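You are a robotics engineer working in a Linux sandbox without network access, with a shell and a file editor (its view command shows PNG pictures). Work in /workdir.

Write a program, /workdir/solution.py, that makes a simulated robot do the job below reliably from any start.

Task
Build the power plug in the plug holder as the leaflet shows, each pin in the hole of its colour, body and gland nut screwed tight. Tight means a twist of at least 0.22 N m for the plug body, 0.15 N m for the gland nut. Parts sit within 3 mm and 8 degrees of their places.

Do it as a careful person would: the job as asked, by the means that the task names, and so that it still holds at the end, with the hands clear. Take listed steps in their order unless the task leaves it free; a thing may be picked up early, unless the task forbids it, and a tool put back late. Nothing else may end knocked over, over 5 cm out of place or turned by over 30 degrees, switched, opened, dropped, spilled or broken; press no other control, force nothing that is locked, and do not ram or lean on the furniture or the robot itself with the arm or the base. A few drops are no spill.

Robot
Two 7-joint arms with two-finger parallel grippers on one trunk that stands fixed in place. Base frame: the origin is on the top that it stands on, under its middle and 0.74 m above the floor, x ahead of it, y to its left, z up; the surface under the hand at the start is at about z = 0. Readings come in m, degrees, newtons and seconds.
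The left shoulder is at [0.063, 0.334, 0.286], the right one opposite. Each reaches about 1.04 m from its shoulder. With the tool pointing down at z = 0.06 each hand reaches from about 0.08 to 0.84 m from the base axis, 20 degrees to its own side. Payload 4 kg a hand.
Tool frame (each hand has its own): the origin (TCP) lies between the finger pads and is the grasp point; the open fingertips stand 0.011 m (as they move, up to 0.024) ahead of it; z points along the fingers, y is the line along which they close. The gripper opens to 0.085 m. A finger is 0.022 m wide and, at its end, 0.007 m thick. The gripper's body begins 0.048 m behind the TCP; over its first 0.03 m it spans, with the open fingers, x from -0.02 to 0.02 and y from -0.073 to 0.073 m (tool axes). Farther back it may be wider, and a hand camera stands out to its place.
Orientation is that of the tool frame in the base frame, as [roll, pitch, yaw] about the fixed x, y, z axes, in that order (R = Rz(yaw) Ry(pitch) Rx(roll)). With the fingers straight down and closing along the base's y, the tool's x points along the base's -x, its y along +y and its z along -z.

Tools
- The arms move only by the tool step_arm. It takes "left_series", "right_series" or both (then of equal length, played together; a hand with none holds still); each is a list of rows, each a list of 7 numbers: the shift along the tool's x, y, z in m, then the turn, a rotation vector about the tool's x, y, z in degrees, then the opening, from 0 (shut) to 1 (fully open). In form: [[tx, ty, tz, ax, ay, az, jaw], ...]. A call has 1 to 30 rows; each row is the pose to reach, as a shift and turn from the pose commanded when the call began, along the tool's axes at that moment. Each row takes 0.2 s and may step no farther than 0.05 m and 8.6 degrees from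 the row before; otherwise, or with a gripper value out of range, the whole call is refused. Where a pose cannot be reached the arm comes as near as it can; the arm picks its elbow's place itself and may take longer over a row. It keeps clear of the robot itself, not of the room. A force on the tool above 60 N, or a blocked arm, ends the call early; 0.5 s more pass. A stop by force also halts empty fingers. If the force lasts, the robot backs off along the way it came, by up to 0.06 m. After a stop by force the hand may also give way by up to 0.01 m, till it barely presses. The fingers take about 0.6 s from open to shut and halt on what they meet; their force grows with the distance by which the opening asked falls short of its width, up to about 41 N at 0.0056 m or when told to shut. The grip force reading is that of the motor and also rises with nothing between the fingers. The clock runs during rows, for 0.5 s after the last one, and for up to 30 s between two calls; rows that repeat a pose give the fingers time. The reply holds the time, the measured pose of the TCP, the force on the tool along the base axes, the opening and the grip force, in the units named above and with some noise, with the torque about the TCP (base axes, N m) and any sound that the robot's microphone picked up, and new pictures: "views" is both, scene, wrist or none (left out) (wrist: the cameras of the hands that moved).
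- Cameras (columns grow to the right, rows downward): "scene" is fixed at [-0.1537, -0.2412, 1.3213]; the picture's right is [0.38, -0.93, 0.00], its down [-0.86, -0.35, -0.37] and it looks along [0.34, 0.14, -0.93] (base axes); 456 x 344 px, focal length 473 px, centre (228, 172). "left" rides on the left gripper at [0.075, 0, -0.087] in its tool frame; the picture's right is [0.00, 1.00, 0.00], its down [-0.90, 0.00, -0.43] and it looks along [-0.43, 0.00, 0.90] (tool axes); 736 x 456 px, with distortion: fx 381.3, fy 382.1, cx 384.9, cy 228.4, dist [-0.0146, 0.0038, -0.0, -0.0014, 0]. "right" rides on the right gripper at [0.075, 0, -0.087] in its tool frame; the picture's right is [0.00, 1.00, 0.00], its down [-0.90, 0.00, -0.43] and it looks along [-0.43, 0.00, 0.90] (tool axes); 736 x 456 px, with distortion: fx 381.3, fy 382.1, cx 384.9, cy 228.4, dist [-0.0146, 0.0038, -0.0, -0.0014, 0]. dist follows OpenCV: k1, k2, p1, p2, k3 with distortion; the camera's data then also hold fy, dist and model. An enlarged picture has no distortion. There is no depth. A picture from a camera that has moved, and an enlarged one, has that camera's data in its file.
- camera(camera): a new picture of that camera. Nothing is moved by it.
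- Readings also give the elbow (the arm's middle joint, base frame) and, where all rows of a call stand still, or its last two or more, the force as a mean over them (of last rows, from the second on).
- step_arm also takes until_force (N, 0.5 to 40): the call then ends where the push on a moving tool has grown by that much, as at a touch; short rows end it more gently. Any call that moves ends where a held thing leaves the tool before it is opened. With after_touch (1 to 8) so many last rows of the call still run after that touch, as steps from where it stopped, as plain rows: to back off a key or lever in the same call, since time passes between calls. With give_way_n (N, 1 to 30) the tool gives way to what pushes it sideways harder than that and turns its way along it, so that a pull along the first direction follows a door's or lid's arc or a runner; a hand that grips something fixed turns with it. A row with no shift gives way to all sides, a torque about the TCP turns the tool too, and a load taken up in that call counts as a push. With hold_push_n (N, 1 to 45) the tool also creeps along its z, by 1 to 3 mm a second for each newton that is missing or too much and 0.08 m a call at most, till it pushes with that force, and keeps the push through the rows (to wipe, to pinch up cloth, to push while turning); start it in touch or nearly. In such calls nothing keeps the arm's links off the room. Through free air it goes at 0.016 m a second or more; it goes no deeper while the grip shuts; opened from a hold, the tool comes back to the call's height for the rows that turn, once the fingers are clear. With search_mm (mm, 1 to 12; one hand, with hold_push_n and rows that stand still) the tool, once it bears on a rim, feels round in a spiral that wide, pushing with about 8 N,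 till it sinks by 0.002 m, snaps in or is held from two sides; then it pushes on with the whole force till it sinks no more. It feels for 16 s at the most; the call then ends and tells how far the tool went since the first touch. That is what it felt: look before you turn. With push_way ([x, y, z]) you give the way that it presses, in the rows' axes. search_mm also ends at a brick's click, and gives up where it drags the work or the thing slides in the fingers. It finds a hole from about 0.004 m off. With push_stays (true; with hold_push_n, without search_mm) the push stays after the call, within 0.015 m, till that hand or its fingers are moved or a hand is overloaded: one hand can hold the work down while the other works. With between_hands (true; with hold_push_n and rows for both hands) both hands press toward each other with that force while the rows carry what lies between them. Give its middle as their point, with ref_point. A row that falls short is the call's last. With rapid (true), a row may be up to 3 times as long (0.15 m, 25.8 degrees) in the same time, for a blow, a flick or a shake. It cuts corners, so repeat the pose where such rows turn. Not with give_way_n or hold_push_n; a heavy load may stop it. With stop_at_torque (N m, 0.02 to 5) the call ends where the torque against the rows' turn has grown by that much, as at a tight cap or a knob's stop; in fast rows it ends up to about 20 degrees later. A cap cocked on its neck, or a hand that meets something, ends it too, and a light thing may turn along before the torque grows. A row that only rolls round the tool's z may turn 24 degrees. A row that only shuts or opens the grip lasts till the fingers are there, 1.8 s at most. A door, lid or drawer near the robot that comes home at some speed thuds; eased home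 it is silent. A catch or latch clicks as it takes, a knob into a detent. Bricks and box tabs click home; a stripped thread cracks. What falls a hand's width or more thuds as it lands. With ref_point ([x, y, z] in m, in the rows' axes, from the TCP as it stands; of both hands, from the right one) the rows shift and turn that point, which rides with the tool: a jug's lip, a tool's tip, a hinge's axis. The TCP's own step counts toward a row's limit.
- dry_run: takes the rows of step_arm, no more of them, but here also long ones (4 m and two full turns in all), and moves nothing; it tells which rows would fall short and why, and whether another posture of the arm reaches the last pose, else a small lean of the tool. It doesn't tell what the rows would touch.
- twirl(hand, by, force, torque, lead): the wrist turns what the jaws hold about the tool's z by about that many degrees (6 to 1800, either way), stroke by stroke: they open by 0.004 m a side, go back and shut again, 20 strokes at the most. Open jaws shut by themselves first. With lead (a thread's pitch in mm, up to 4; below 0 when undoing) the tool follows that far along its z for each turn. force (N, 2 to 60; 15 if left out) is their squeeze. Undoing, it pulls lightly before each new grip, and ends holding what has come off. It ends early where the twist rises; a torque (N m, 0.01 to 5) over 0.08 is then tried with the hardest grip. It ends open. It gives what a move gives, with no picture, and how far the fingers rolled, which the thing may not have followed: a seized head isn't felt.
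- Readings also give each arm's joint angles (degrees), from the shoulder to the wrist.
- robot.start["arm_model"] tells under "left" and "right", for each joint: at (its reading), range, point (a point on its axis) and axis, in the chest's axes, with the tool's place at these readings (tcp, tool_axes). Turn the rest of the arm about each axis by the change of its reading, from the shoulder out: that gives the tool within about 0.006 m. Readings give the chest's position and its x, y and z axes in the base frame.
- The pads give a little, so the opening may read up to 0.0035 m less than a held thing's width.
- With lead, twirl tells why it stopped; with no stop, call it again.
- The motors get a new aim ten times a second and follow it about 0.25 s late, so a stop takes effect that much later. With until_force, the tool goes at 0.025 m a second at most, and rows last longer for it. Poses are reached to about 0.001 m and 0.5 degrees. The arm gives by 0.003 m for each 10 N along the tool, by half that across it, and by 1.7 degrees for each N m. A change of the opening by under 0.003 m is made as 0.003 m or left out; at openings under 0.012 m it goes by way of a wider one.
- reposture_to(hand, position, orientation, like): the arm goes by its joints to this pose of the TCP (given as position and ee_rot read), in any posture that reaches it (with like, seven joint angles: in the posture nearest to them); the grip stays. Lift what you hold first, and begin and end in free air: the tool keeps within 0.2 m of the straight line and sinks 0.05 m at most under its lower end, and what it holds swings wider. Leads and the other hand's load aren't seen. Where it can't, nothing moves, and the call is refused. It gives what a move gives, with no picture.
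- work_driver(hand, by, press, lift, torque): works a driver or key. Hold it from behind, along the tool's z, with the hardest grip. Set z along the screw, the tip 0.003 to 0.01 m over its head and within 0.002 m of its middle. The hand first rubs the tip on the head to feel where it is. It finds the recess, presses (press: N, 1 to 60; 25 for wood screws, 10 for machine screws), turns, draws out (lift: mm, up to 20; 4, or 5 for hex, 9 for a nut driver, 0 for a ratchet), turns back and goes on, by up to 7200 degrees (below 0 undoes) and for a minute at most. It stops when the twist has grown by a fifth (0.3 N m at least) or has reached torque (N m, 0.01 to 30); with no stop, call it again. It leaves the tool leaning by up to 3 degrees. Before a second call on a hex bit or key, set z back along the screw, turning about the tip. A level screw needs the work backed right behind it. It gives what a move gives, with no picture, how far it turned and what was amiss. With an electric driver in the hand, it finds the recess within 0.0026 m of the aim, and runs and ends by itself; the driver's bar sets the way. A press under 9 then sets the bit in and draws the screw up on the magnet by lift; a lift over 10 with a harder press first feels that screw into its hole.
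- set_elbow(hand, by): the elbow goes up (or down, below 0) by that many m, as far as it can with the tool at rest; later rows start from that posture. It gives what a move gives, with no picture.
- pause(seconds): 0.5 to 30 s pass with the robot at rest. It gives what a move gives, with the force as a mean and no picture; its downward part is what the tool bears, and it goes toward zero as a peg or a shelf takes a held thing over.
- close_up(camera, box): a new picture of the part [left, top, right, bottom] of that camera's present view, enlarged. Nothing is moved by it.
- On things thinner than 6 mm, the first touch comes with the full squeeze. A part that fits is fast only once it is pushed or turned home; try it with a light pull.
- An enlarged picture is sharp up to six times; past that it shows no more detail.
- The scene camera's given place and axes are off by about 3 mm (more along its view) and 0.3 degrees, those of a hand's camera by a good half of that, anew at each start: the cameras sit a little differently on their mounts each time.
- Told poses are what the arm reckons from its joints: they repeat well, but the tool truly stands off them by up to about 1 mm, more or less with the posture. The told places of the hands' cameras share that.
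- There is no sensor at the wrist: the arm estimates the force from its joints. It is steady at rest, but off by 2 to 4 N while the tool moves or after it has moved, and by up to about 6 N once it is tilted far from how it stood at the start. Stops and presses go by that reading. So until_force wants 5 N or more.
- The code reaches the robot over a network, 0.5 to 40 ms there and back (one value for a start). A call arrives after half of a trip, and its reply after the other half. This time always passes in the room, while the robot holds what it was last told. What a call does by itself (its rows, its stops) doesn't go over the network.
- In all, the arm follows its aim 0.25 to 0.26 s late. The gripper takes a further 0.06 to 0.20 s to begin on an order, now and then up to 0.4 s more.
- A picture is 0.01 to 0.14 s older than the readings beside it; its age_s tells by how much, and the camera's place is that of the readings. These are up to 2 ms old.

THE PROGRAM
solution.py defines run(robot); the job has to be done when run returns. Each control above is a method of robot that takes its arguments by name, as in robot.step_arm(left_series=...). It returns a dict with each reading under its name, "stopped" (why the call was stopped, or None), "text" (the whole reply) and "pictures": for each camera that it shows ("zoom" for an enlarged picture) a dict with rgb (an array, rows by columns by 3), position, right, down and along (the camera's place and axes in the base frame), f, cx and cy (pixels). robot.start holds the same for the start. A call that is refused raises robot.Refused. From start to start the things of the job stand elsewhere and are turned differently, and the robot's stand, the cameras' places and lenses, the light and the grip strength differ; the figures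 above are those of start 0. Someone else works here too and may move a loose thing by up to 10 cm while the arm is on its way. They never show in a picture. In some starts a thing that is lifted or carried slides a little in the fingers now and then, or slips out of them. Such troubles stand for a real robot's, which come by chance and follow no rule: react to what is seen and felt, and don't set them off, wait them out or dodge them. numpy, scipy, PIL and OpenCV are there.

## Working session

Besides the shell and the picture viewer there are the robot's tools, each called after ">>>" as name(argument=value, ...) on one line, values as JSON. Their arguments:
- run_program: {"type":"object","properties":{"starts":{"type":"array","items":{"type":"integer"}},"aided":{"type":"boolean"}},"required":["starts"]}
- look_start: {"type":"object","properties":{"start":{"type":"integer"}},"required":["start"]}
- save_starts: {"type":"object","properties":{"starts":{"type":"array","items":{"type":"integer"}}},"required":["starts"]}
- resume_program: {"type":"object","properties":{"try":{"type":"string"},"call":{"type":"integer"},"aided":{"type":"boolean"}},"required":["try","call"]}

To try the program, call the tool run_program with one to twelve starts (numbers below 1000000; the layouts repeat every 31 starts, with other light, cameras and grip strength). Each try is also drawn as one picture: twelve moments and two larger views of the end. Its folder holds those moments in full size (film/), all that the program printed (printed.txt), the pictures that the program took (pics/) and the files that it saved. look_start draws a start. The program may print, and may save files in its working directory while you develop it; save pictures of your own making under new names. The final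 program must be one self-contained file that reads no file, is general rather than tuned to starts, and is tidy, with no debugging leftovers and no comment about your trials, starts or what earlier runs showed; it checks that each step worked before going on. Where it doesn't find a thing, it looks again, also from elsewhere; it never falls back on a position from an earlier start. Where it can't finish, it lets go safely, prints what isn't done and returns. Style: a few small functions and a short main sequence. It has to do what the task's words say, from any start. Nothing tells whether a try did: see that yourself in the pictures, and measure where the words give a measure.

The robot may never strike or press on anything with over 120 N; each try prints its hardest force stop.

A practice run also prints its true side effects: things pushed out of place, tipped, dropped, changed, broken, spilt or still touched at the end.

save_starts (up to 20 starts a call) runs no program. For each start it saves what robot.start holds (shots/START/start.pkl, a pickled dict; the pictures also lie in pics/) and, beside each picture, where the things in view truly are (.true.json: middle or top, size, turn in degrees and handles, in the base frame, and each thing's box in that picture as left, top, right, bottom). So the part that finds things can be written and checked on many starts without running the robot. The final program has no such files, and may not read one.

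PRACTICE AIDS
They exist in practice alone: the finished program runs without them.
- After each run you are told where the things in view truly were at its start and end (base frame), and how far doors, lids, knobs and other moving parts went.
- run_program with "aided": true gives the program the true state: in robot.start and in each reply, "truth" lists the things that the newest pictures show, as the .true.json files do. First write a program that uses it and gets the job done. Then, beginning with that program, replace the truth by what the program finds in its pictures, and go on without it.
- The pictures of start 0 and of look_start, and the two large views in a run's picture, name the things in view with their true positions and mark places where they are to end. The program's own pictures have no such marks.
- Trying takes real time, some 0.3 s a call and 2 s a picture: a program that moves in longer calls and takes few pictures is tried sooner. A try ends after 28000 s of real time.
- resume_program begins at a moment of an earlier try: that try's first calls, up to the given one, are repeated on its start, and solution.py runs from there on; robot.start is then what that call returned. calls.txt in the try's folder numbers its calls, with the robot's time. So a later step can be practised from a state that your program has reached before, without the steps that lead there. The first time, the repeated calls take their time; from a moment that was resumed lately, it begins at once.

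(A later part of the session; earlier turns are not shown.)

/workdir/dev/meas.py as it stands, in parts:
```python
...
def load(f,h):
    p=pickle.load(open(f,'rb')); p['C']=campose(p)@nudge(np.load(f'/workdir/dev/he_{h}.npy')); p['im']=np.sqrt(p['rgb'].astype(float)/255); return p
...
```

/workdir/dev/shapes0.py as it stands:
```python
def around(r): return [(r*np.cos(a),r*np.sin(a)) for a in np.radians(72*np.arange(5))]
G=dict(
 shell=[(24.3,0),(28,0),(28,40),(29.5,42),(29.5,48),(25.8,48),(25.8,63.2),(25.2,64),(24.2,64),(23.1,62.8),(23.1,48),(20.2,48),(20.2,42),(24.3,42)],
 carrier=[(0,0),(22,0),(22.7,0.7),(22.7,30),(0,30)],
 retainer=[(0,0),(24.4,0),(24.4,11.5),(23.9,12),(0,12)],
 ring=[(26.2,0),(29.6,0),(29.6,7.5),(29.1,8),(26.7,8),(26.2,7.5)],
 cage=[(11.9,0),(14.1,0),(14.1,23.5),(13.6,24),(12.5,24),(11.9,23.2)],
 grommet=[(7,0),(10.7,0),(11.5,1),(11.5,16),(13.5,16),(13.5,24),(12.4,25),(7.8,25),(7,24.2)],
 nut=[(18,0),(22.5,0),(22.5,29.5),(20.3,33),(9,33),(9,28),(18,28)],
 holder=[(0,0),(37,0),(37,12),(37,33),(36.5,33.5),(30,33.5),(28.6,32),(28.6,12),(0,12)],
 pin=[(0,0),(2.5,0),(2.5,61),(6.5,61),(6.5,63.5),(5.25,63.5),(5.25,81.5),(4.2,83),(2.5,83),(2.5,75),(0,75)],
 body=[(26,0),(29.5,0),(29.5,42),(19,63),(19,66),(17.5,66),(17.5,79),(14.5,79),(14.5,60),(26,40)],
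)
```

```bash
cd /workdir && cat src/3_vision.py dev/kin.py && cat solution.py | head -80
```

```text
# ---------------------------------------------------------------- measuring by edges

class View:
    """A picture together with its camera."""

    def __init__(self, picture, mount=np.eye(4)):
        self.lens = np.array([[picture["f"], 0, picture["cx"]], [0, picture.get("fy", picture["f"]), picture["cy"]], [0, 0, 1.0]])
        self.lens[:2, 2] -= 0.5
        self.rgb = np.ascontiguousarray(picture["rgb"])
        if "dist" in picture:
            self.rgb = cv2.undistort(self.rgb, self.lens, np.array(picture["dist"], float))
        axes = Rotation.from_matrix(np.array([picture["right"], picture["down"], picture["along"]]).T).as_matrix()
        self.pose = frame(picture["position"], axes) @ mount
        self.eye = self.pose[:3, 3]
        tone = cv2.GaussianBlur(np.sqrt(self.rgb.astype(np.float32) / 255 + 0.01), (0, 0), 0.8)
        self.slopes = [cv2.Sobel(tone, cv2.CV_32F, i, 1 - i, scale=1 / 8) for i in (1, 0)]

    def pixels(self, points):
        seen = (np.asarray(points) - self.eye) @ self.pose[:3, :3] @ self.lens.T
        return seen[..., :2] / np.maximum(seen[..., 2:], 1e-6)

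    def at_height(self, pixels, z):
        rays = np.insert(np.asarray(pixels, float), 2, 1, axis=-1) @ inv(self.lens).T @ self.pose[:3, :3].T
        return self.eye + rays * ((z - self.eye[2]) / rays[..., 2:])

    def shows(self, pixels, border=2):
        return ((pixels >= border) & (pixels < np.array(self.rgb.shape[1::-1]) - border)).all(-1)

    def contrast(self, pixels, normals):
        """How sharply the colour changes along the normals, and not across them."""
        du, dv = (sample(slope, pixels) for slope in self.slopes)
        along = np.linalg.norm(du * normals[..., :1] + dv * normals[..., 1:], axis=-1)
        across = np.linalg.norm(dv * normals[..., :1] - du * normals[..., 1:], axis=-1)
        return np.maximum(along - across, 0)


def sample(image, pixels):
    grid = pixels.reshape(-1, pixels.shape[-2], 2).astype(np.float32)
    return cv2.remap(image, grid, None, cv2.INTER_LINEAR).reshape(pixels.shape[:-1] + image.shape[2:])


def visible_edges(view, pieces, hiding=()):
    """The edges of the (shape, pose) pieces that neither they nor the hiding ones cover."""
    edges = np.concatenate([carry(pose, shape.edges(carry(inv(pose), view.eye))) for shape, pose in pieces])
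    edges = edges[view.shows(view.pixels(edges[:, 0]))]
    rays = view.eye - edges[:, 0]
    steps = np.r_[0.0004:0.004:0.0006, 0.004:0.13:0.0016][:, None, None]
    probes = edges[:, 0] + steps * rays / np.linalg.norm(rays, axis=1, keepdims=True)
    free = np.ones(len(edges), bool)
    for shape, pose in [*pieces, *hiding]:
        free &= ~shape.holds(carry(inv(pose), probes)).any(0)
    return edges[free]


def traces(view, edges):
    """Where the edges lie in the picture, and their normals there."""
    ends = view.pixels(edges)
    normals = (ends[:, 1] - ends[:, 0])[:, ::-1] * [1, -1]
    return ends.mean(1), normals / (np.linalg.norm(normals, axis=1, keepdims=True) + 1e-9)


def sway(view, points, pivot):
    """How the points move in the picture with each of the six motions about the pivot."""
    return np.stack([view.pixels(carry(nudge(six, pivot), points)) - view.pixels(points) for six in 1e-5 * np.eye(6)], -1) / 1e-5


def best_shift(view, edges, pivot, spread):
    """The motion, within the spread, whose shift in the picture lays the edges on most contrast."""
    if not hasattr(view, "maps"):
        du, dv = (cv2.resize(slope, None, fx=0.5, fy=0.5, interpolation=cv2.INTER_AREA) for slope in view.slopes)
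        power = [np.linalg.norm(du * np.cos(a) + dv * np.sin(a), axis=2) for a in np.arange(12) * np.pi / 12]
        clear = [np.maximum(power[i] - power[i - 6], 0) for i in range(12)]
        view.maps = np.stack([cv2.GaussianBlur(c / (c + 0.015), (0, 0), 1.0) for c in clear])
    pixels, normals = traces(view, edges)
    gain = sway(view, edges[:, 0], pivot).mean(0) * spread
    cover = gain @ gain.T + np.eye(2)
    wide, high = np.minimum(1.5 * np.sqrt(np.diag(cover)), 100).astype(int)
    maps = np.pad(view.maps, ((0, 0), (high, high + 1), (wide, wide + 1)))
    kinds = np.round(np.arctan2(normals[:, 1], normals[:, 0]) * 12 / np.pi).astype(int) % 12
    votes = sum(maps[k, v:v + 2 * high + 1, u:u + 2 * wide + 1] for k, (u, v) in zip(kinds, np.round((pixels - 0.5) / 2).astype(int)))
    shifts = 2.0 * np.stack(np.meshgrid(np.arange(-wide, wide + 1), np.arange(-high, high + 1)), -1)
    votes = votes * (1 - 0.02 * np.sum(shifts @ inv(cover) * shifts, -1))
    best = np.unravel_index(votes.argmax(), votes.shape)
    return spread * (gain.T @ np.linalg.solve(cover, shifts[best])), votes[best] / len(edges)


def fit(view, pieces, pivot, spread, hiding=(), tries=(np.zeros(6),)):
    """The motion that lays the pieces on the picture's edges, and the share of their edges found there.

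    The spread holds the doubt about the pose, in mm and degrees along the axes of the pivot."""
    spread = np.r_[np.array(spread[:3]) / 1000, np.radians(spread[3:])]
    starts = []
    for six in tries:
        edges = visible_edges(view, [(shape, nudge(six, pivot) @ pose) for shape, pose in pieces], hiding)
        if len(edges) > 20:
            shift, votes = best_shift(view, edges, pivot, spread * [1, 1, 1, 0, 0, 0])
            starts.append((votes, six + shift, six))
    results = [(0.0, np.eye(4))]
    for _, six, prior in sorted(starts, key=lambda start: -start[0])[:3]:
        for width in (6, 4, 2.5, 1.5):
            edges = visible_edges(view, [(shape, nudge(six, pivot) @ pose) for shape, pose in pieces], hiding)
            if len(edges) < 20:
                break
            pixels, normals = traces(view, edges)
            gain = np.einsum("ni,nij->nj", normals, sway(view, edges[:, 0], pivot)) * spread
            offsets = np.linspace(-3 * width, 3 * width, 31)
            contrast = view.contrast(pixels[:, None] + offsets[:, None] * normals[:, None], normals[:, None])
            step = np.zeros(6)
            for _ in range(6):
                near = contrast ** 2 * np.exp(-0.5 * ((offsets - (gain @ step)[:, None]) / width) ** 2) + 1e-12
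                weight = near.max(1) / (near.max(1) + 0.015 ** 2) / width ** 2
                pull = gain.T @ (weight * (near @ offsets) / near.sum(1)) - 4 * (six - prior) / (spread + 1e-12)
                step = np.linalg.solve(gain.T * weight @ gain + 4 * np.eye(6), pull)
            six = six + step * spread
        else:
            peak = contrast[:, 12:19].max(1)
            results.append((np.mean(peak / (peak + 0.01) * (peak >= 0.8 * contrast[:, 5:26].max(1))), nudge(six, pivot)))
    return max(results, key=lambda result: result[0])[::-1]


import numpy as np, cv2, pickle, time
from scipy.spatial.transform import Rotation

def frame(position=(0, 0, 0), rotation=np.eye(3)):
    pose = np.eye(4)
    pose[:3, :3], pose[:3, 3] = rotation, position
    return pose

def turn(axis, degrees):
    return Rotation.from_euler(axis, degrees, degrees=True).as_matrix()

def pointing(yaw=0.0, lean=0.0):
    return turn("z", yaw) @ turn("y", 180 - lean)

class Chain:
    def __init__(self, model, chest):
        self.at = np.radians(model["at"])
        self.low, self.high = np.radians(model["range"]).T
        self.points = np.array(model["point"]) + chest
        self.axes = np.array(model["axis"]) / np.linalg.norm(model["axis"], axis=1)[:, None]
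        self.tool = frame(np.array(model["tcp"]) + chest, Rotation.from_matrix(np.array(model["tool_axes"]).T).as_matrix())

    def forward(self, q):
        q = np.atleast_2d(q)
        rot, shift = np.tile(np.eye(3), (len(q), 1, 1)), np.zeros((len(q), 3))
        points, axes = [], []
        for i in range(7):
            points.append(rot @ self.points[i] + shift)
            axes.append(rot @ self.axes[i])
            k = np.cross(np.eye(3), self.axes[i])
            a = (q[:, i] - self.at[i])[:, None, None]
            rot = rot @ (np.eye(3) + np.sin(a) * k + (1 - np.cos(a)) * (k @ k))
            shift = points[-1] - rot @ self.points[i]
        tool = np.tile(np.eye(4), (len(q), 1, 1))
        tool[:, :3, :3], tool[:, :3, 3] = rot @ self.tool[:3, :3], rot @ self.tool[:3, 3] + shift
        return np.stack(points, 1), np.stack(axes, 1), tool

    def solve(self, goal, q, rounds=30):
        q = np.array(np.atleast_2d(q), float)
        goal = np.broadcast_to(goal, (len(q), 4, 4))
        for _ in range(rounds):
            points, axes, tool = self.forward(q)
            miss = np.hstack([goal[:, :3, 3] - tool[:, :3, 3], 0.3 * Rotation.from_matrix(goal[:, :3, :3] @ tool[:, :3, :3].transpose(0, 2, 1)).as_rotvec()])
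            jac = np.concatenate([np.cross(axes, tool[:, None, :3, 3] - points), 0.3 * axes], 2)
            step = (jac @ np.linalg.solve(jac.transpose(0, 2, 1) @ jac + 1e-4 * np.eye(6), miss[..., None]))[..., 0]
            q = np.clip(q + step / np.maximum(1, np.abs(step).max(1, keepdims=True) / 0.4), self.low + 0.05, self.high - 0.05)
        return q, np.linalg.norm(miss, axis=1) < 1e-3

def told(r,h):
    return frame(r[h+'_position'],turn('xyz',r[h+'_ee_rot']))
def diff(a,b):
    return np.round(np.r_[(b[:3,3]-a[:3,3])*1000,Rotation.from_matrix(b[:3,:3]@a[:3,:3].T).as_rotvec(degrees=True)],2)
class H:
    def __init__(s,robot,h):
        s.robot=robot;s.h=h;s.r=robot.start;s.aim=told(s.r,h);s.jaw=1
        s.chain=Chain(s.r['arm_model'][h],np.array(s.r['chest position']))
    def q(s): return np.radians(s.r[s.h+'_joint angles'])
    def pose(s): return told(s.r,s.h)
    def move(s,goal,step=0.04,hold=0,**kw):
        d=np.linalg.inv(s.aim)@goal; rv=Rotation.from_matrix(d[:3,:3]).as_rotvec(degrees=True)
        n=int(min(30-hold,max(np.ceil(np.linalg.norm(d[:3,3])/step),np.ceil(np.linalg.norm(rv)/8),1)))
        rows=[list(d[:3,3]*(i+1)/n)+list(rv*(i+1)/n)+[s.jaw] for i in range(n)]
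        rows+=rows[-1:]*hold
        s.r=s.robot.step_arm(**{s.h+'_series':rows},views='none',**kw); s.aim=goal.copy()
        if s.r['stopped']: print('stopped',s.r['stopped']); s.aim=s.pose()
        return s.r
    def repost(s,goal,q):
        s.r=s.robot.reposture_to(hand=s.h,position=list(goal[:3,3]),orientation=list(Rotation.from_matrix(goal[:3,:3]).as_euler('xyz',degrees=True)),like=list(np.degrees(q)))
        s.aim=goal.copy()
    def show(s,tag=''):
        print(tag,s.r['time'],'err',diff(s.aim,s.pose()),'q',s.r[s.h+'_joint angles'],'F',s.r[s.h+'_ft_force'])
np.set_printoptions(suppress=True,linewidth=200,precision=4)
def best(A,goal,w=0.3):
    rng=np.random.default_rng(0)
    q,ok=A.chain.solve(goal,np.vstack([A.q(),rng.uniform(A.chain.low,A.chain.high,(200,7))*0.7]))
    q=q[ok]; el=A.chain.forward(q)[0][:,3,2]
    return q[(-el*10+np.abs(q-A.q()).sum(1)*w).argmin()]
def goto(A,goal): A.repost(goal,best(A,goal))
def zoom(A,X,size,name,cam=None):
    cam=cam or A
    cam.r=cam.robot.pause(seconds=0.5)
    T=cam.pose(); Rc=T[:3,:3]@np.array([[0,1,0],[-0.903,0,-0.43],[-0.43,0,0.903]]).T
    d=Rc.T@(np.array(X)-(T@[0.075,0,-0.087,1])[:3]); u,v=384.9+381.3*d[0]/d[2],228.4+382.1*d[1]/d[2]; s=size*381.3/d[2]
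    box=[int(max(0,u-s)),int(max(0,v-s)),int(min(736,u+s)),int(min(456,v+s))]
    r=cam.robot.close_up(camera=cam.h,box=box); z=dict(r['pictures']['zoom'])
    z['tool']=T; z['opening']=A.r[A.h+'_opening']; z['other']=told(cam.r,A.h); z['hand']=cam.h
    pickle.dump(z,open(name+'.pkl','wb')); cv2.imwrite(name+'.png',z['rgb'][::-1,::-1,::-1])
    return z
import numpy as np, cv2, pickle, time
from scipy.spatial.transform import Rotation

def frame(position=(0, 0, 0), rotation=np.eye(3)):
    pose = np.eye(4)
    pose[:3, :3], pose[:3, 3] = rotation, position
    return pose

def turn(axis, degrees):
    return Rotation.from_euler(axis, degrees, degrees=True).as_matrix()

def pointing(yaw=0.0, lean=0.0):
    return turn("z", yaw) @ turn("y", 180 - lean)

class Chain:
    def __init__(self, model, chest):
        self.at = np.radians(model["at"])
        self.low, self.high = np.radians(model["range"]).T
        self.points = np.array(model["point"]) + chest
        self.axes = np.array(model["axis"]) / np.linalg.norm(model["axis"], axis=1)[:, None]
        self.tool = frame(np.array(model["tcp"]) + chest, Rotation.from_matrix(np.array(model["tool_axes"]).T).as_matrix())

    def forward(self, q):
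        q = np.atleast_2d(q)
        rot, shift = np.tile(np.eye(3), (len(q), 1, 1)), np.zeros((len(q), 3))
        points, axes = [], []
        for i in range(7):
            points.append(rot @ self.points[i] + shift)
            axes.append(rot @ self.axes[i])
            k = np.cross(np.eye(3), self.axes[i])
            a = (q[:, i] - self.at[i])[:, None, None]
            rot = rot @ (np.eye(3) + np.sin(a) * k + (1 - np.cos(a)) * (k @ k))
            shift = points[-1] - rot @ self.points[i]
        tool = np.tile(np.eye(4), (len(q), 1, 1))
        tool[:, :3, :3], tool[:, :3, 3] = rot @ self.tool[:3, :3], rot @ self.tool[:3, 3] + shift
        return np.stack(points, 1), np.stack(axes, 1), tool

    def solve(self, goal, q, rounds=30):
        q = np.array(np.atleast_2d(q), float)
        goal = np.broadcast_to(goal, (len(q), 4, 4))
        for _ in range(rounds):
            points, axes, tool = self.forward(q)
            miss = np.hstack([goal[:, :3, 3] - tool[:, :3, 3], 0.3 * Rotation.from_matrix(goal[:, :3, :3] @ tool[:, :3, :3].transpose(0, 2, 1)).as_rotvec()])
            jac = np.concatenate([np.cross(axes, tool[:, None, :3, 3] - points), 0.3 * axes], 2)
            step = (jac @ np.linalg.solve(jac.transpose(0, 2, 1) @ jac + 1e-4 * np.eye(6), miss[..., None]))[..., 0]
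            q = np.clip(q + step / np.maximum(1, np.abs(step).max(1, keepdims=True) / 0.4), self.low + 0.05, self.high - 0.05)
        return q, np.linalg.norm(miss, axis=1) < 1e-3

def told(r,h):
    return frame(r[h+'_position'],turn('xyz',r[h+'_ee_rot']))
def diff(a,b):
    return np.round(np.r_[(b[:3,3]-a[:3,3])*1000,Rotation.from_matrix(b[:3,:3]@a[:3,:3].T).as_rotvec(degrees=True)],2)
class H:
    def __init__(s,robot,h):
        s.robot=robot;s.h=h;s.r=robot.start;s.aim=told(s.r,h);s.jaw=1
        s.chain=Chain(s.r['arm_model'][h],np.array(s.r['chest position']))
    def q(s): return np.radians(s.r[s.h+'_joint angles'])
    def pose(s): return told(s.r,s.h)
    def move(s,goal,step=0.04,hold=0,**kw):
        d=np.linalg.inv(s.aim)@goal; rv=Rotation.from_matrix(d[:3,:3]).as_rotvec(degrees=True)
        n=int(min(30-hold,max(np.ceil(np.linalg.norm(d[:3,3])/step),np.ceil(np.linalg.norm(rv)/8),1)))
        rows=[list(d[:3,3]*(i+1)/n)+list(rv*(i+1)/n)+[s.jaw] for i in range(n)]
        rows+=rows[-1:]*hold
        s.r=s.robot.step_arm(**{s.h+'_series':rows},views='none',**kw); s.aim=goal.copy()
        if s.r['stopped']: print('stopped',s.r['stopped']); s.aim=s.pose()
        return s.r
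    def repost(s,goal,q):
        s.r=s.robot.reposture_to(hand=s.h,position=list(goal[:3,3]),orientation=list(Rotation.from_matrix(goal[:3,:3]).as_euler('xyz',degrees=True)),like=list(np.degrees(q)))
        s.aim=goal.copy()
    def show(s,tag=''):
        print(tag,s.r['time'],'err',diff(s.aim,s.pose()),'q',s.r[s.h+'_joint angles'],'F',s.r[s.h+'_ft_force'])
np.set_printoptions(suppress=True,linewidth=200,precision=4)
def best(A,goal,w=0.3):
    rng=np.random.default_rng(0)
    q,ok=A.chain.solve(goal,np.vstack([A.q(),rng.uniform(A.chain.low,A.chain.high,(200,7))*0.7]))
    q=q[ok]; el=A.chain.forward(q)[0][:,3,2]
    return q[(-el*10+np.abs(q-A.q()).sum(1)*w).argmin()]
def goto(A,goal): A.repost(goal,best(A,goal))
def zoom(A,X,size,name,cam=None):
    cam=cam or A
```

View /workdir/start0/pics/000_scene.png

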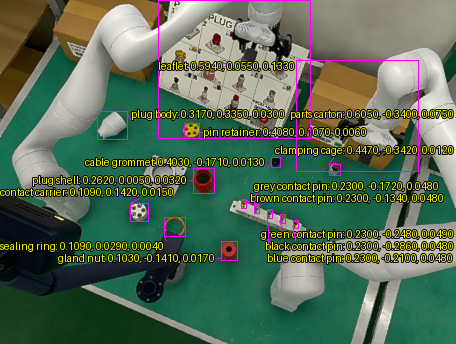

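View /workdir/dev/leaf.png

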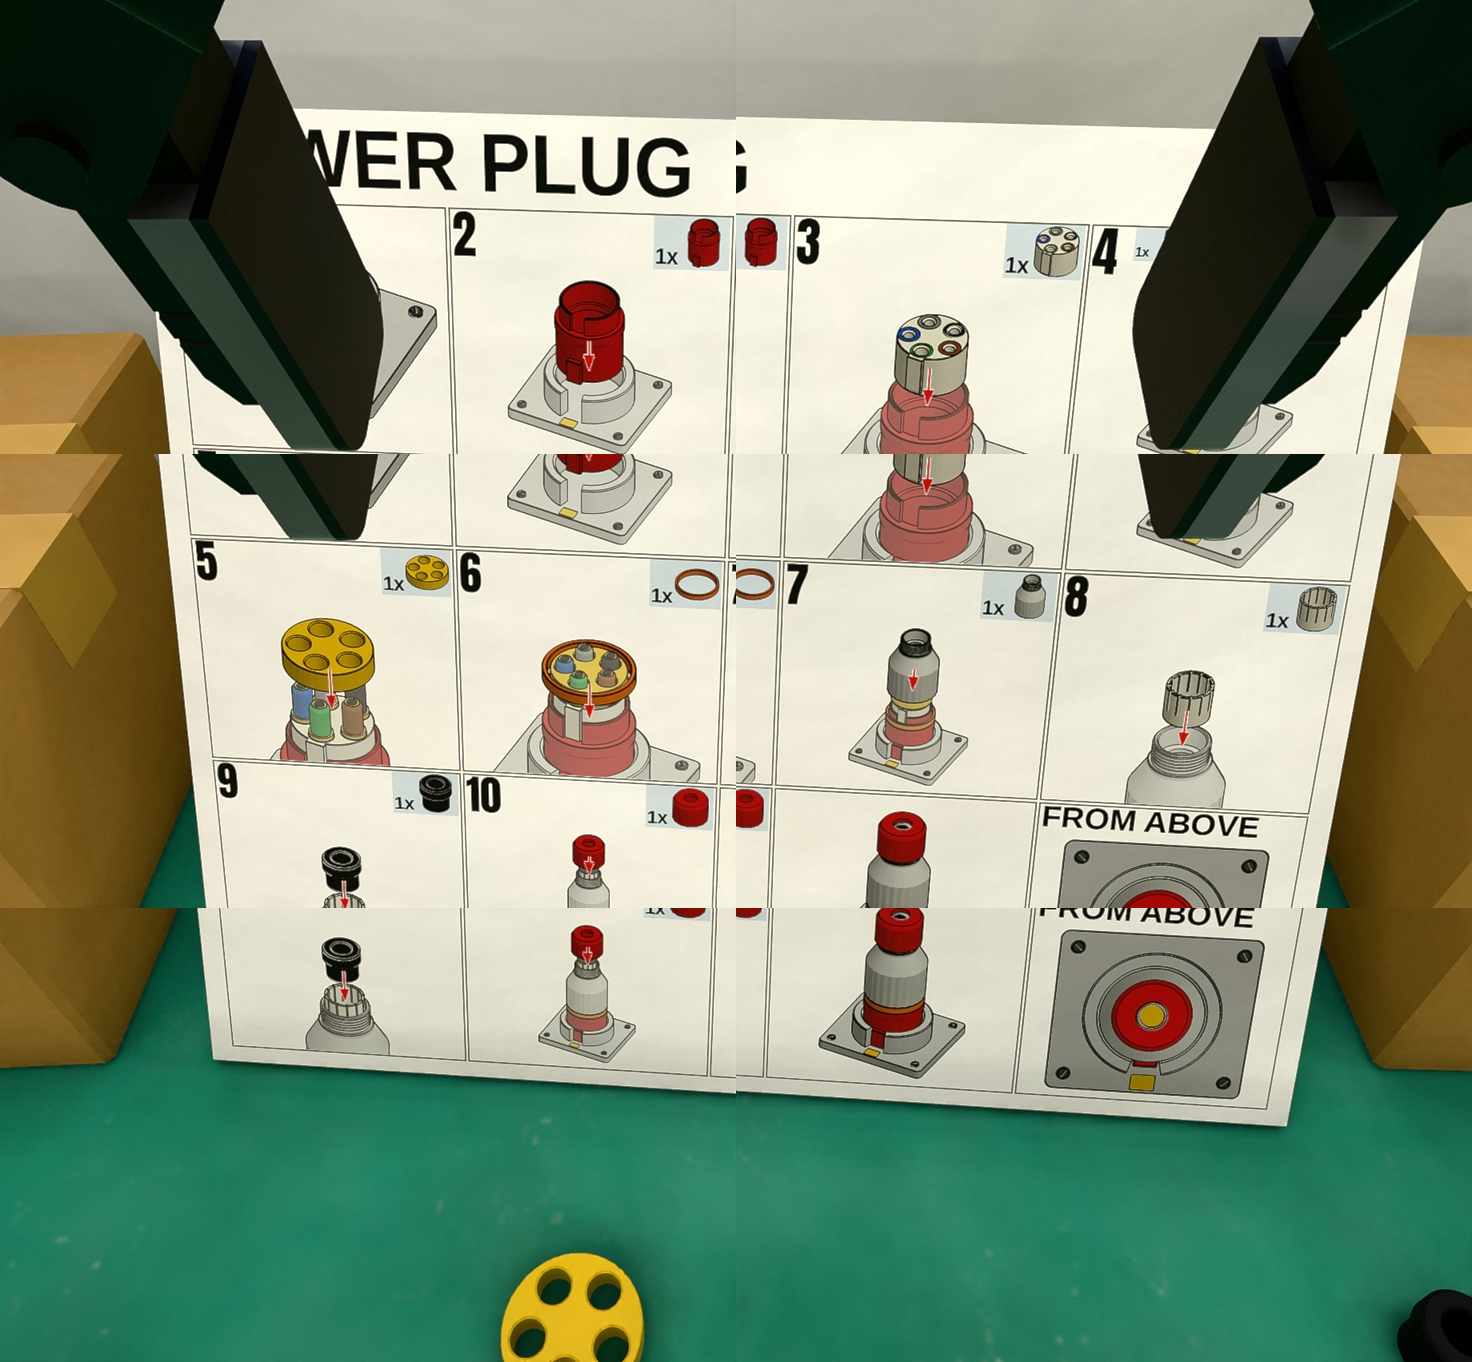

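```bash
cd /workdir && ls runs/007_start0 runs/008_start0 runs/008_start0/pics runs/007_start0/pics | head -150; cat dev/m.py dev/geo.py dev/g6.py; sed -n 80,120p solution.py; python3 -c "
import json;print(json.dumps(json.load(open('shots/0/pics/000_scene.true.json')))[:3000])"
```

```text
runs/007_start0:
calls.txt
film
film.png
pics
printed.txt
solution.py

runs/007_start0/pics:
000_left.json
000_left.png
000_right.json
000_right.png
000_scene.json
000_scene.png

runs/008_start0:
cal_left_0.11_-60.pkl
cal_left_0.11_-60.png
cal_left_0.11_120.pkl
cal_left_0.11_120.png
cal_left_0.11_210.pkl
cal_left_0.11_210.png
cal_left_0.11_30.pkl
cal_left_0.11_30.png
cal_left_0.2_-60.pkl
cal_left_0.2_-60.png
cal_left_0.2_120.pkl
cal_left_0.2_120.png
cal_left_0.2_210.pkl
cal_left_0.2_210.png
cal_left_0.2_30.pkl
cal_left_0.2_30.png
cal_right_0.11_-60.pkl
cal_right_0.11_-60.png
cal_right_0.11_120.pkl
cal_right_0.11_120.png
cal_right_0.11_210.pkl
cal_right_0.11_210.png
cal_right_0.11_30.pkl
cal_right_0.11_30.png
cal_right_0.2_-60.pkl
cal_right_0.2_-60.png
cal_right_0.2_120.pkl
cal_right_0.2_120.png
cal_right_0.2_210.pkl
cal_right_0.2_210.png
cal_right_0.2_30.pkl
cal_right_0.2_30.png
calls.txt
film
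film.png
fing_left_0.15.pkl
fing_left_0.15.png
fing_left_0.6.pkl
fing_left_0.6.png
fing_left_1.pkl
fing_left_1.png
fing_right_0.15.pkl
fing_right_0.15.png
fing_right_0.6.pkl
fing_right_0.6.png
fing_right_1.pkl
fing_right_1.png
pics
printed.txt
solution.py
tip_0.12.pkl
tip_0.12.png
tip_0.33.pkl
tip_0.33.png
tip_0.53.pkl
tip_0.53.png
tip_0.7.pkl
tip_0.7.png
tip_0.pkl
tip_0.png
tip_1.pkl
tip_1.png

runs/008_start0/pics:
000_left.json
000_left.png
000_right.json
000_right.png
000_scene.json
000_scene.png
007_zoom.json
007_zoom.png
011_zoom.json
011_zoom.png
015_zoom.json
015_zoom.png
019_zoom.json
019_zoom.png
022_zoom.json
022_zoom.png
026_zoom.json
026_zoom.png
030_zoom.json
030_zoom.png
034_zoom.json
034_zoom.png
039_left.json
039_left.png
041_left.json
041_left.png
044_left.json
044_left.png
052_zoom.json
052_zoom.png
056_zoom.json
056_zoom.png
060_zoom.json
060_zoom.png
064_zoom.json
064_zoom.png
067_zoom.json
067_zoom.png
071_zoom.json
071_zoom.png
074_zoom.json
074_zoom.png
078_zoom.json
078_zoom.png
083_right.json
083_right.png
085_right.json
085_right.png
087_right.json
087_right.png
094_zoom.json
094_zoom.png
098_zoom.json
098_zoom.png
101_zoom.json
101_zoom.png
104_zoom.json
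104_zoom.png
107_zoom.json
107_zoom.png
111_zoom.json
111_zoom.png
import sys,cv2,numpy as np
out,cols,w=sys.argv[1],int(sys.argv[2]),int(sys.argv[3])
ims=[]
for f in sys.argv[4:]:
    im=cv2.imread(f); h=int(w*454/736)
    s=min(w/im.shape[1],h/im.shape[0]); im=cv2.resize(im,None,fx=s,fy=s,interpolation=cv2.INTER_AREA)
    c=np.zeros((h,w,3),np.uint8); c[:min(h,im.shape[0]),:min(w,im.shape[1])]=im[:h,:w]
    cv2.putText(c,f.split('/')[-1][:-4],(5,16),0,0.5,(255,255,0),1); ims.append(c)
while len(ims)%cols: ims.append(np.zeros_like(ims[0]))
cv2.imwrite(out,np.vstack([np.hstack(ims[i:i+cols]) for i in range(0,len(ims),cols)]))
import sys; sys.path.insert(0,'/workdir/dev')
from kin import *
exec(open('/workdir/dev/vis.py').read()); exec(open('/workdir/dev/shapes0.py').read())
def view(f,h):
    he=np.load(f'/workdir/dev/he_{h}.npy'); v=View(pickle.load(open(f,'rb')),nudge(he)); v.lens[:2,2]+=0.5; return v
def draw(v,edges,s=2,col=(0,255,255)):
    im=cv2.resize(v.rgb[:,:,::-1],None,fx=s,fy=s,interpolation=cv2.INTER_CUBIC)
    for u in (v.pixels(edges.mean(1))+.5)*s-.5: cv2.circle(im,tuple(np.int32(u*8)),8,col,-1,cv2.LINE_AA,3)
    return im
def crop(v,edges,im,s=2,m=25):
    u=v.pixels(edges[:,0])*s; a=np.maximum(u.min(0)-m,0).astype(int); b=(u.max(0)+m).astype(int)
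    return im[a[1]:b[1],a[0]:b[0]][::-1,::-1]
def tile(ims,H=600,W=1900):
    ims=[cv2.resize(i,None,fx=H/i.shape[0],fy=H/i.shape[0],interpolation=cv2.INTER_AREA)[:H] for i in ims]
    rows=[[]]
    for i in ims:
        if sum(j.shape[1] for j in rows[-1])+i.shape[1]>W and rows[-1]: rows.append([])
        rows[-1].append(i)
    rows=[np.hstack(r) for r in rows]; w=max(r.shape[1] for r in rows)
    return np.vstack([np.pad(r,((0,0),(0,w-r.shape[1]),(0,0))) for r in rows])
def refine(build,x,views,poses,spreads,sig=0.5):
    """x: parameter vector in mm; build(x)->Shape"""
    x=np.array(x,float); x0=x.copy()
    for width in (4,3,2,1.5,1.5,1.2,1.2,1.2):
        A=[];b=[]
        for k,v in enumerate(views):
            sh=build(x)
            if width in(4,2,1.2):
                m,sc=fit(v,[(sh,poses[k])],poses[k],spreads[k] if width==4 else np.minimum(spreads[k],.5)); poses[k]=m@poses[k]
            eye=carry(np.linalg.inv(poses[k]),v.eye); E=carry(poses[k],sh.edges(eye)); vis=visible_edges(v,[(sh,poses[k])])
            idx=np.array([np.abs(E[:,0]-e[0]).sum(1).argmin() for e in vis]); px,nn=traces(v,E[idx]); J=[]
            for j in range(len(x)):
                y=x.copy(); y[j]+=1e-5; E2=carry(poses[k],build(y).edges(eye))
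                J.append(((traces(v,E2[idx])[0]-px)*nn).sum(1)/1e-5 if len(E2)==len(E) else 0*px[:,0])
            off=np.linspace(-3*width,3*width,31); c=v.contrast(px[:,None]+off[:,None]*nn[:,None],nn[:,None])
            near=c**2*np.exp(-.5*(off/width)**2)+1e-12; w=np.sqrt(near.max(1)/(near.max(1)+.015**2))
            A.append(np.array(J).T*w[:,None]); b.append(w*(near@off)/near.sum(1))
        A=np.vstack(A);b=np.concatenate(b); H=A.T@A+np.eye(len(x))/sig**2
        x=x+1.3*np.linalg.solve(H,A.T@b-(x-x0)/sig**2)
    return x,np.sqrt(np.diag(np.linalg.inv(H)))
from geo import *
C='runs/008_start0/'
for j in (1,0.7,0.53,0.33,0.12,0):
    p=pickle.load(open(C+f'tip_{j}.pkl','rb')); v=View(p,nudge(np.array([-.05,-.39,.56,0,0,0])/1e3)); T=p['other']; w=p['opening']
    z=np.arange(0,0.035,0.00005); out=[]
    for s in(-1,1):
        X=carry(T,np.stack([0*z+.008,0*z+s*(w/2+.0035),z],1)); g=sample(v.rgb.astype(np.float32),v.pixels(X)[None])[0]
        ch=g[:,1]-g[:,0]; d=np.linalg.norm(np.gradient(cv2.GaussianBlur(g,(1,0),3),axis=0),axis=1); out.append(round(z[d.argmax()]*1e3,1))
    print(w,out,round(1e3*(np.sqrt(0.0565**2-(w/2-0.0058)**2)-0.0323),1))
    cam=cam or A
    cam.r=cam.robot.pause(seconds=0.5)
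    T=cam.pose(); Rc=T[:3,:3]@np.array([[0,1,0],[-0.903,0,-0.43],[-0.43,0,0.903]]).T
    d=Rc.T@(np.array(X)-(T@[0.075,0,-0.087,1])[:3]); u,v=384.9+381.3*d[0]/d[2],228.4+382.1*d[1]/d[2]; s=size*381.3/d[2]
    box=[int(max(0,u-s)),int(max(0,v-s)),int(min(736,u+s)),int(min(456,v+s))]
    r=cam.robot.close_up(camera=cam.h,box=box); z=dict(r['pictures']['zoom'])
    z['tool']=T; z['opening']=A.r[A.h+'_opening']; z['other']=told(cam.r,A.h); z['hand']=cam.h
    pickle.dump(z,open(name+'.pkl','wb')); cv2.imwrite(name+'.png',z['rgb'][::-1,::-1,::-1])
    return z
def run(robot):
    L=H(robot,'left'); R=H(robot,'right')
    X=[0.24,0.14,0.015]
    for A in (L,R):
        A.r=robot.pause(seconds=0.5)
        goto(A,frame([0.24,0.14,0.25],pointing(0)))
        for z in (0.2,0.11):
            for yaw in ((-60,30,120,210) if z==0.2 else (210,120,30,-60)):
                goto(A,frame([0.24,0.14,z],pointing(yaw-(150 if A is L else 120)))); A.show(f'{z} {yaw}')
                zoom(A,X,0.065,f'cal_{A.h}_{z}_{yaw}')
        A.move(frame([0.24,0.14,0.25],A.aim[:3,:3]))
        goto(A,frame([0.33,0.42 if A is L else -0.12,0.25],pointing(0)))
        for j in (1,0.6,0.15):
            A.jaw=j; A.move(A.aim,hold=4)
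            p=dict(robot.camera(camera=A.h)['pictures'][A.h]); p['tool']=A.pose(); p['opening']=A.r[A.h+'_opening']
            pickle.dump(p,open(f'fing_{A.h}_{j}.pkl','wb')); cv2.imwrite(f'fing_{A.h}_{j}.png',p['rgb'][:,:,::-1]); print(j,p['opening'])
        A.jaw=1; A.move(A.aim,hold=3)
    goto(L,frame([0.33,0.2,0.15],pointing(90)))
    goto(R,frame([0.33,0.0,0.2],pointing(90,45)))
    for j in (1,0.7,0.53,0.33,0.12,0):
        L.jaw=j; L.move(L.aim,hold=4); print(j,L.r['left_opening'],L.r['left_finger_force'])
        zoom(L,[0.33,0.2,0.16],0.05,f'tip_{j}',cam=R)
{"time_s": 0.0, "things": [{"name": "plug shell", "centre": [0.262, 0.005, 0.032], "size": [0.059, 0.062, 0.064], "yaw": 169.0, "tilt": 0, "foot_top_z": [0.0, 0.064], "box": [193, 168, 214, 193]}, {"name": "contact carrier", "centre": [0.109, 0.142, 0.015], "size": [0.045, 0.047, 0.03], "yaw": 171.0, "tilt": 0, "foot_top_z": [0.0, 0.03], "box": [130, 203, 148, 221]}, {"name": "green contact pin", "centre": [0.23, -0.248, 0.049], "size": [0.013, 0.013, 0.085], "yaw": -90.0, "tilt": 0, "foot_top_z": [0.006, 0.091], "box": [280, 214, 285, 223]}, {"name": "brown contact pin", "centre": [0.23, -0.134, 0.048], "size": [0.013, 0.013, 0.083], "yaw": -90.0, "tilt": 0, "foot_top_z": [0.006, 0.089], "box": [241, 199, 246, 208]}, {"name": "black contact pin", "centre": [0.23, -0.286, 0.048], "size": [0.013, 0.013, 0.083], "yaw": -90.0, "tilt": 0, "foot_top_z": [0.006, 0.089], "box": [293, 220, 298, 228]}, {"name": "grey contact pin", "centre": [0.23, -0.172, 0.048], "size": [0.013, 0.013, 0.083], "yaw": -90.0, "tilt": 0, "foot_top_z": [0.006, 0.089], "box": [254, 204, 259, 213]}, {"name": "blue contact pin", "centre": [0.23, -0.21, 0.048], "size": [0.013, 0.013, 0.083], "yaw": -90.0, "tilt": 0, "foot_top_z": [0.006, 0.089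], "box": [267, 209, 272, 218]}, {"name": "pin retainer", "centre": [0.408, 0.107, 0.006], "size": [0.048, 0.048, 0.012], "yaw": -23.0, "tilt": 0, "foot_top_z": [0.0, 0.012], "box": [184, 123, 199, 138]}, {"name": "sealing ring", "centre": [0.109, 0.029, 0.004], "size": [0.059, 0.059, 0.008], "yaw": 86.0, "tilt": 0, "foot_top_z": [0.0, 0.008], "box": [164, 217, 185, 236]}, {"name": "clamping cage", "centre": [0.447, -0.342, 0.012], "size": [0.028, 0.028, 0.024], "yaw": -158.0, "tilt": 0, "foot_top_z": [0.0, 0.024], "box": [329, 164, 340, 175]}, {"name": "cable grommet", "centre": [0.403, -0.171, 0.013], "size": [0.027, 0.027, 0.025], "yaw": -177.0, "tilt": 0, "foot_top_z": [0.0, 0.025], "box": [271, 157, 280, 167]}, {"name": "plug body", "centre": [0.317, 0.335, 0.03], "size": [0.059, 0.059, 0.079], "yaw": 155.0, "tilt": 90, "foot_top_z": [0.0, 0.059], "box": [97, 111, 127, 139]}, {"name": "gland nut", "centre": [0.103, -0.141, 0.017], "size": [0.045, 0.045, 0.033], "yaw": -160.0, "tilt": 0, "foot_top_z": [0.0, 0.033], "box": [221, 241, 237, 260]}, {"name": "leaflet", "centre": [0.594, 0.055, 0.133], "size": [0.42, 0.193, 0.265], "yaw": -94.0, "tilt": 0, "foot_top_z": [0.0, 0.265], "box": [158, 0, 310, 138]}, {"name": "parts carton", "centre": [0.605, -0.34, 0.075], "size": [0.28, 0.2, 0.15], "yaw": -92.0, "tilt": 0, "foot_top_z": [0.0, 0.15], "box": [296, 60, 418, 171]}]}
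```

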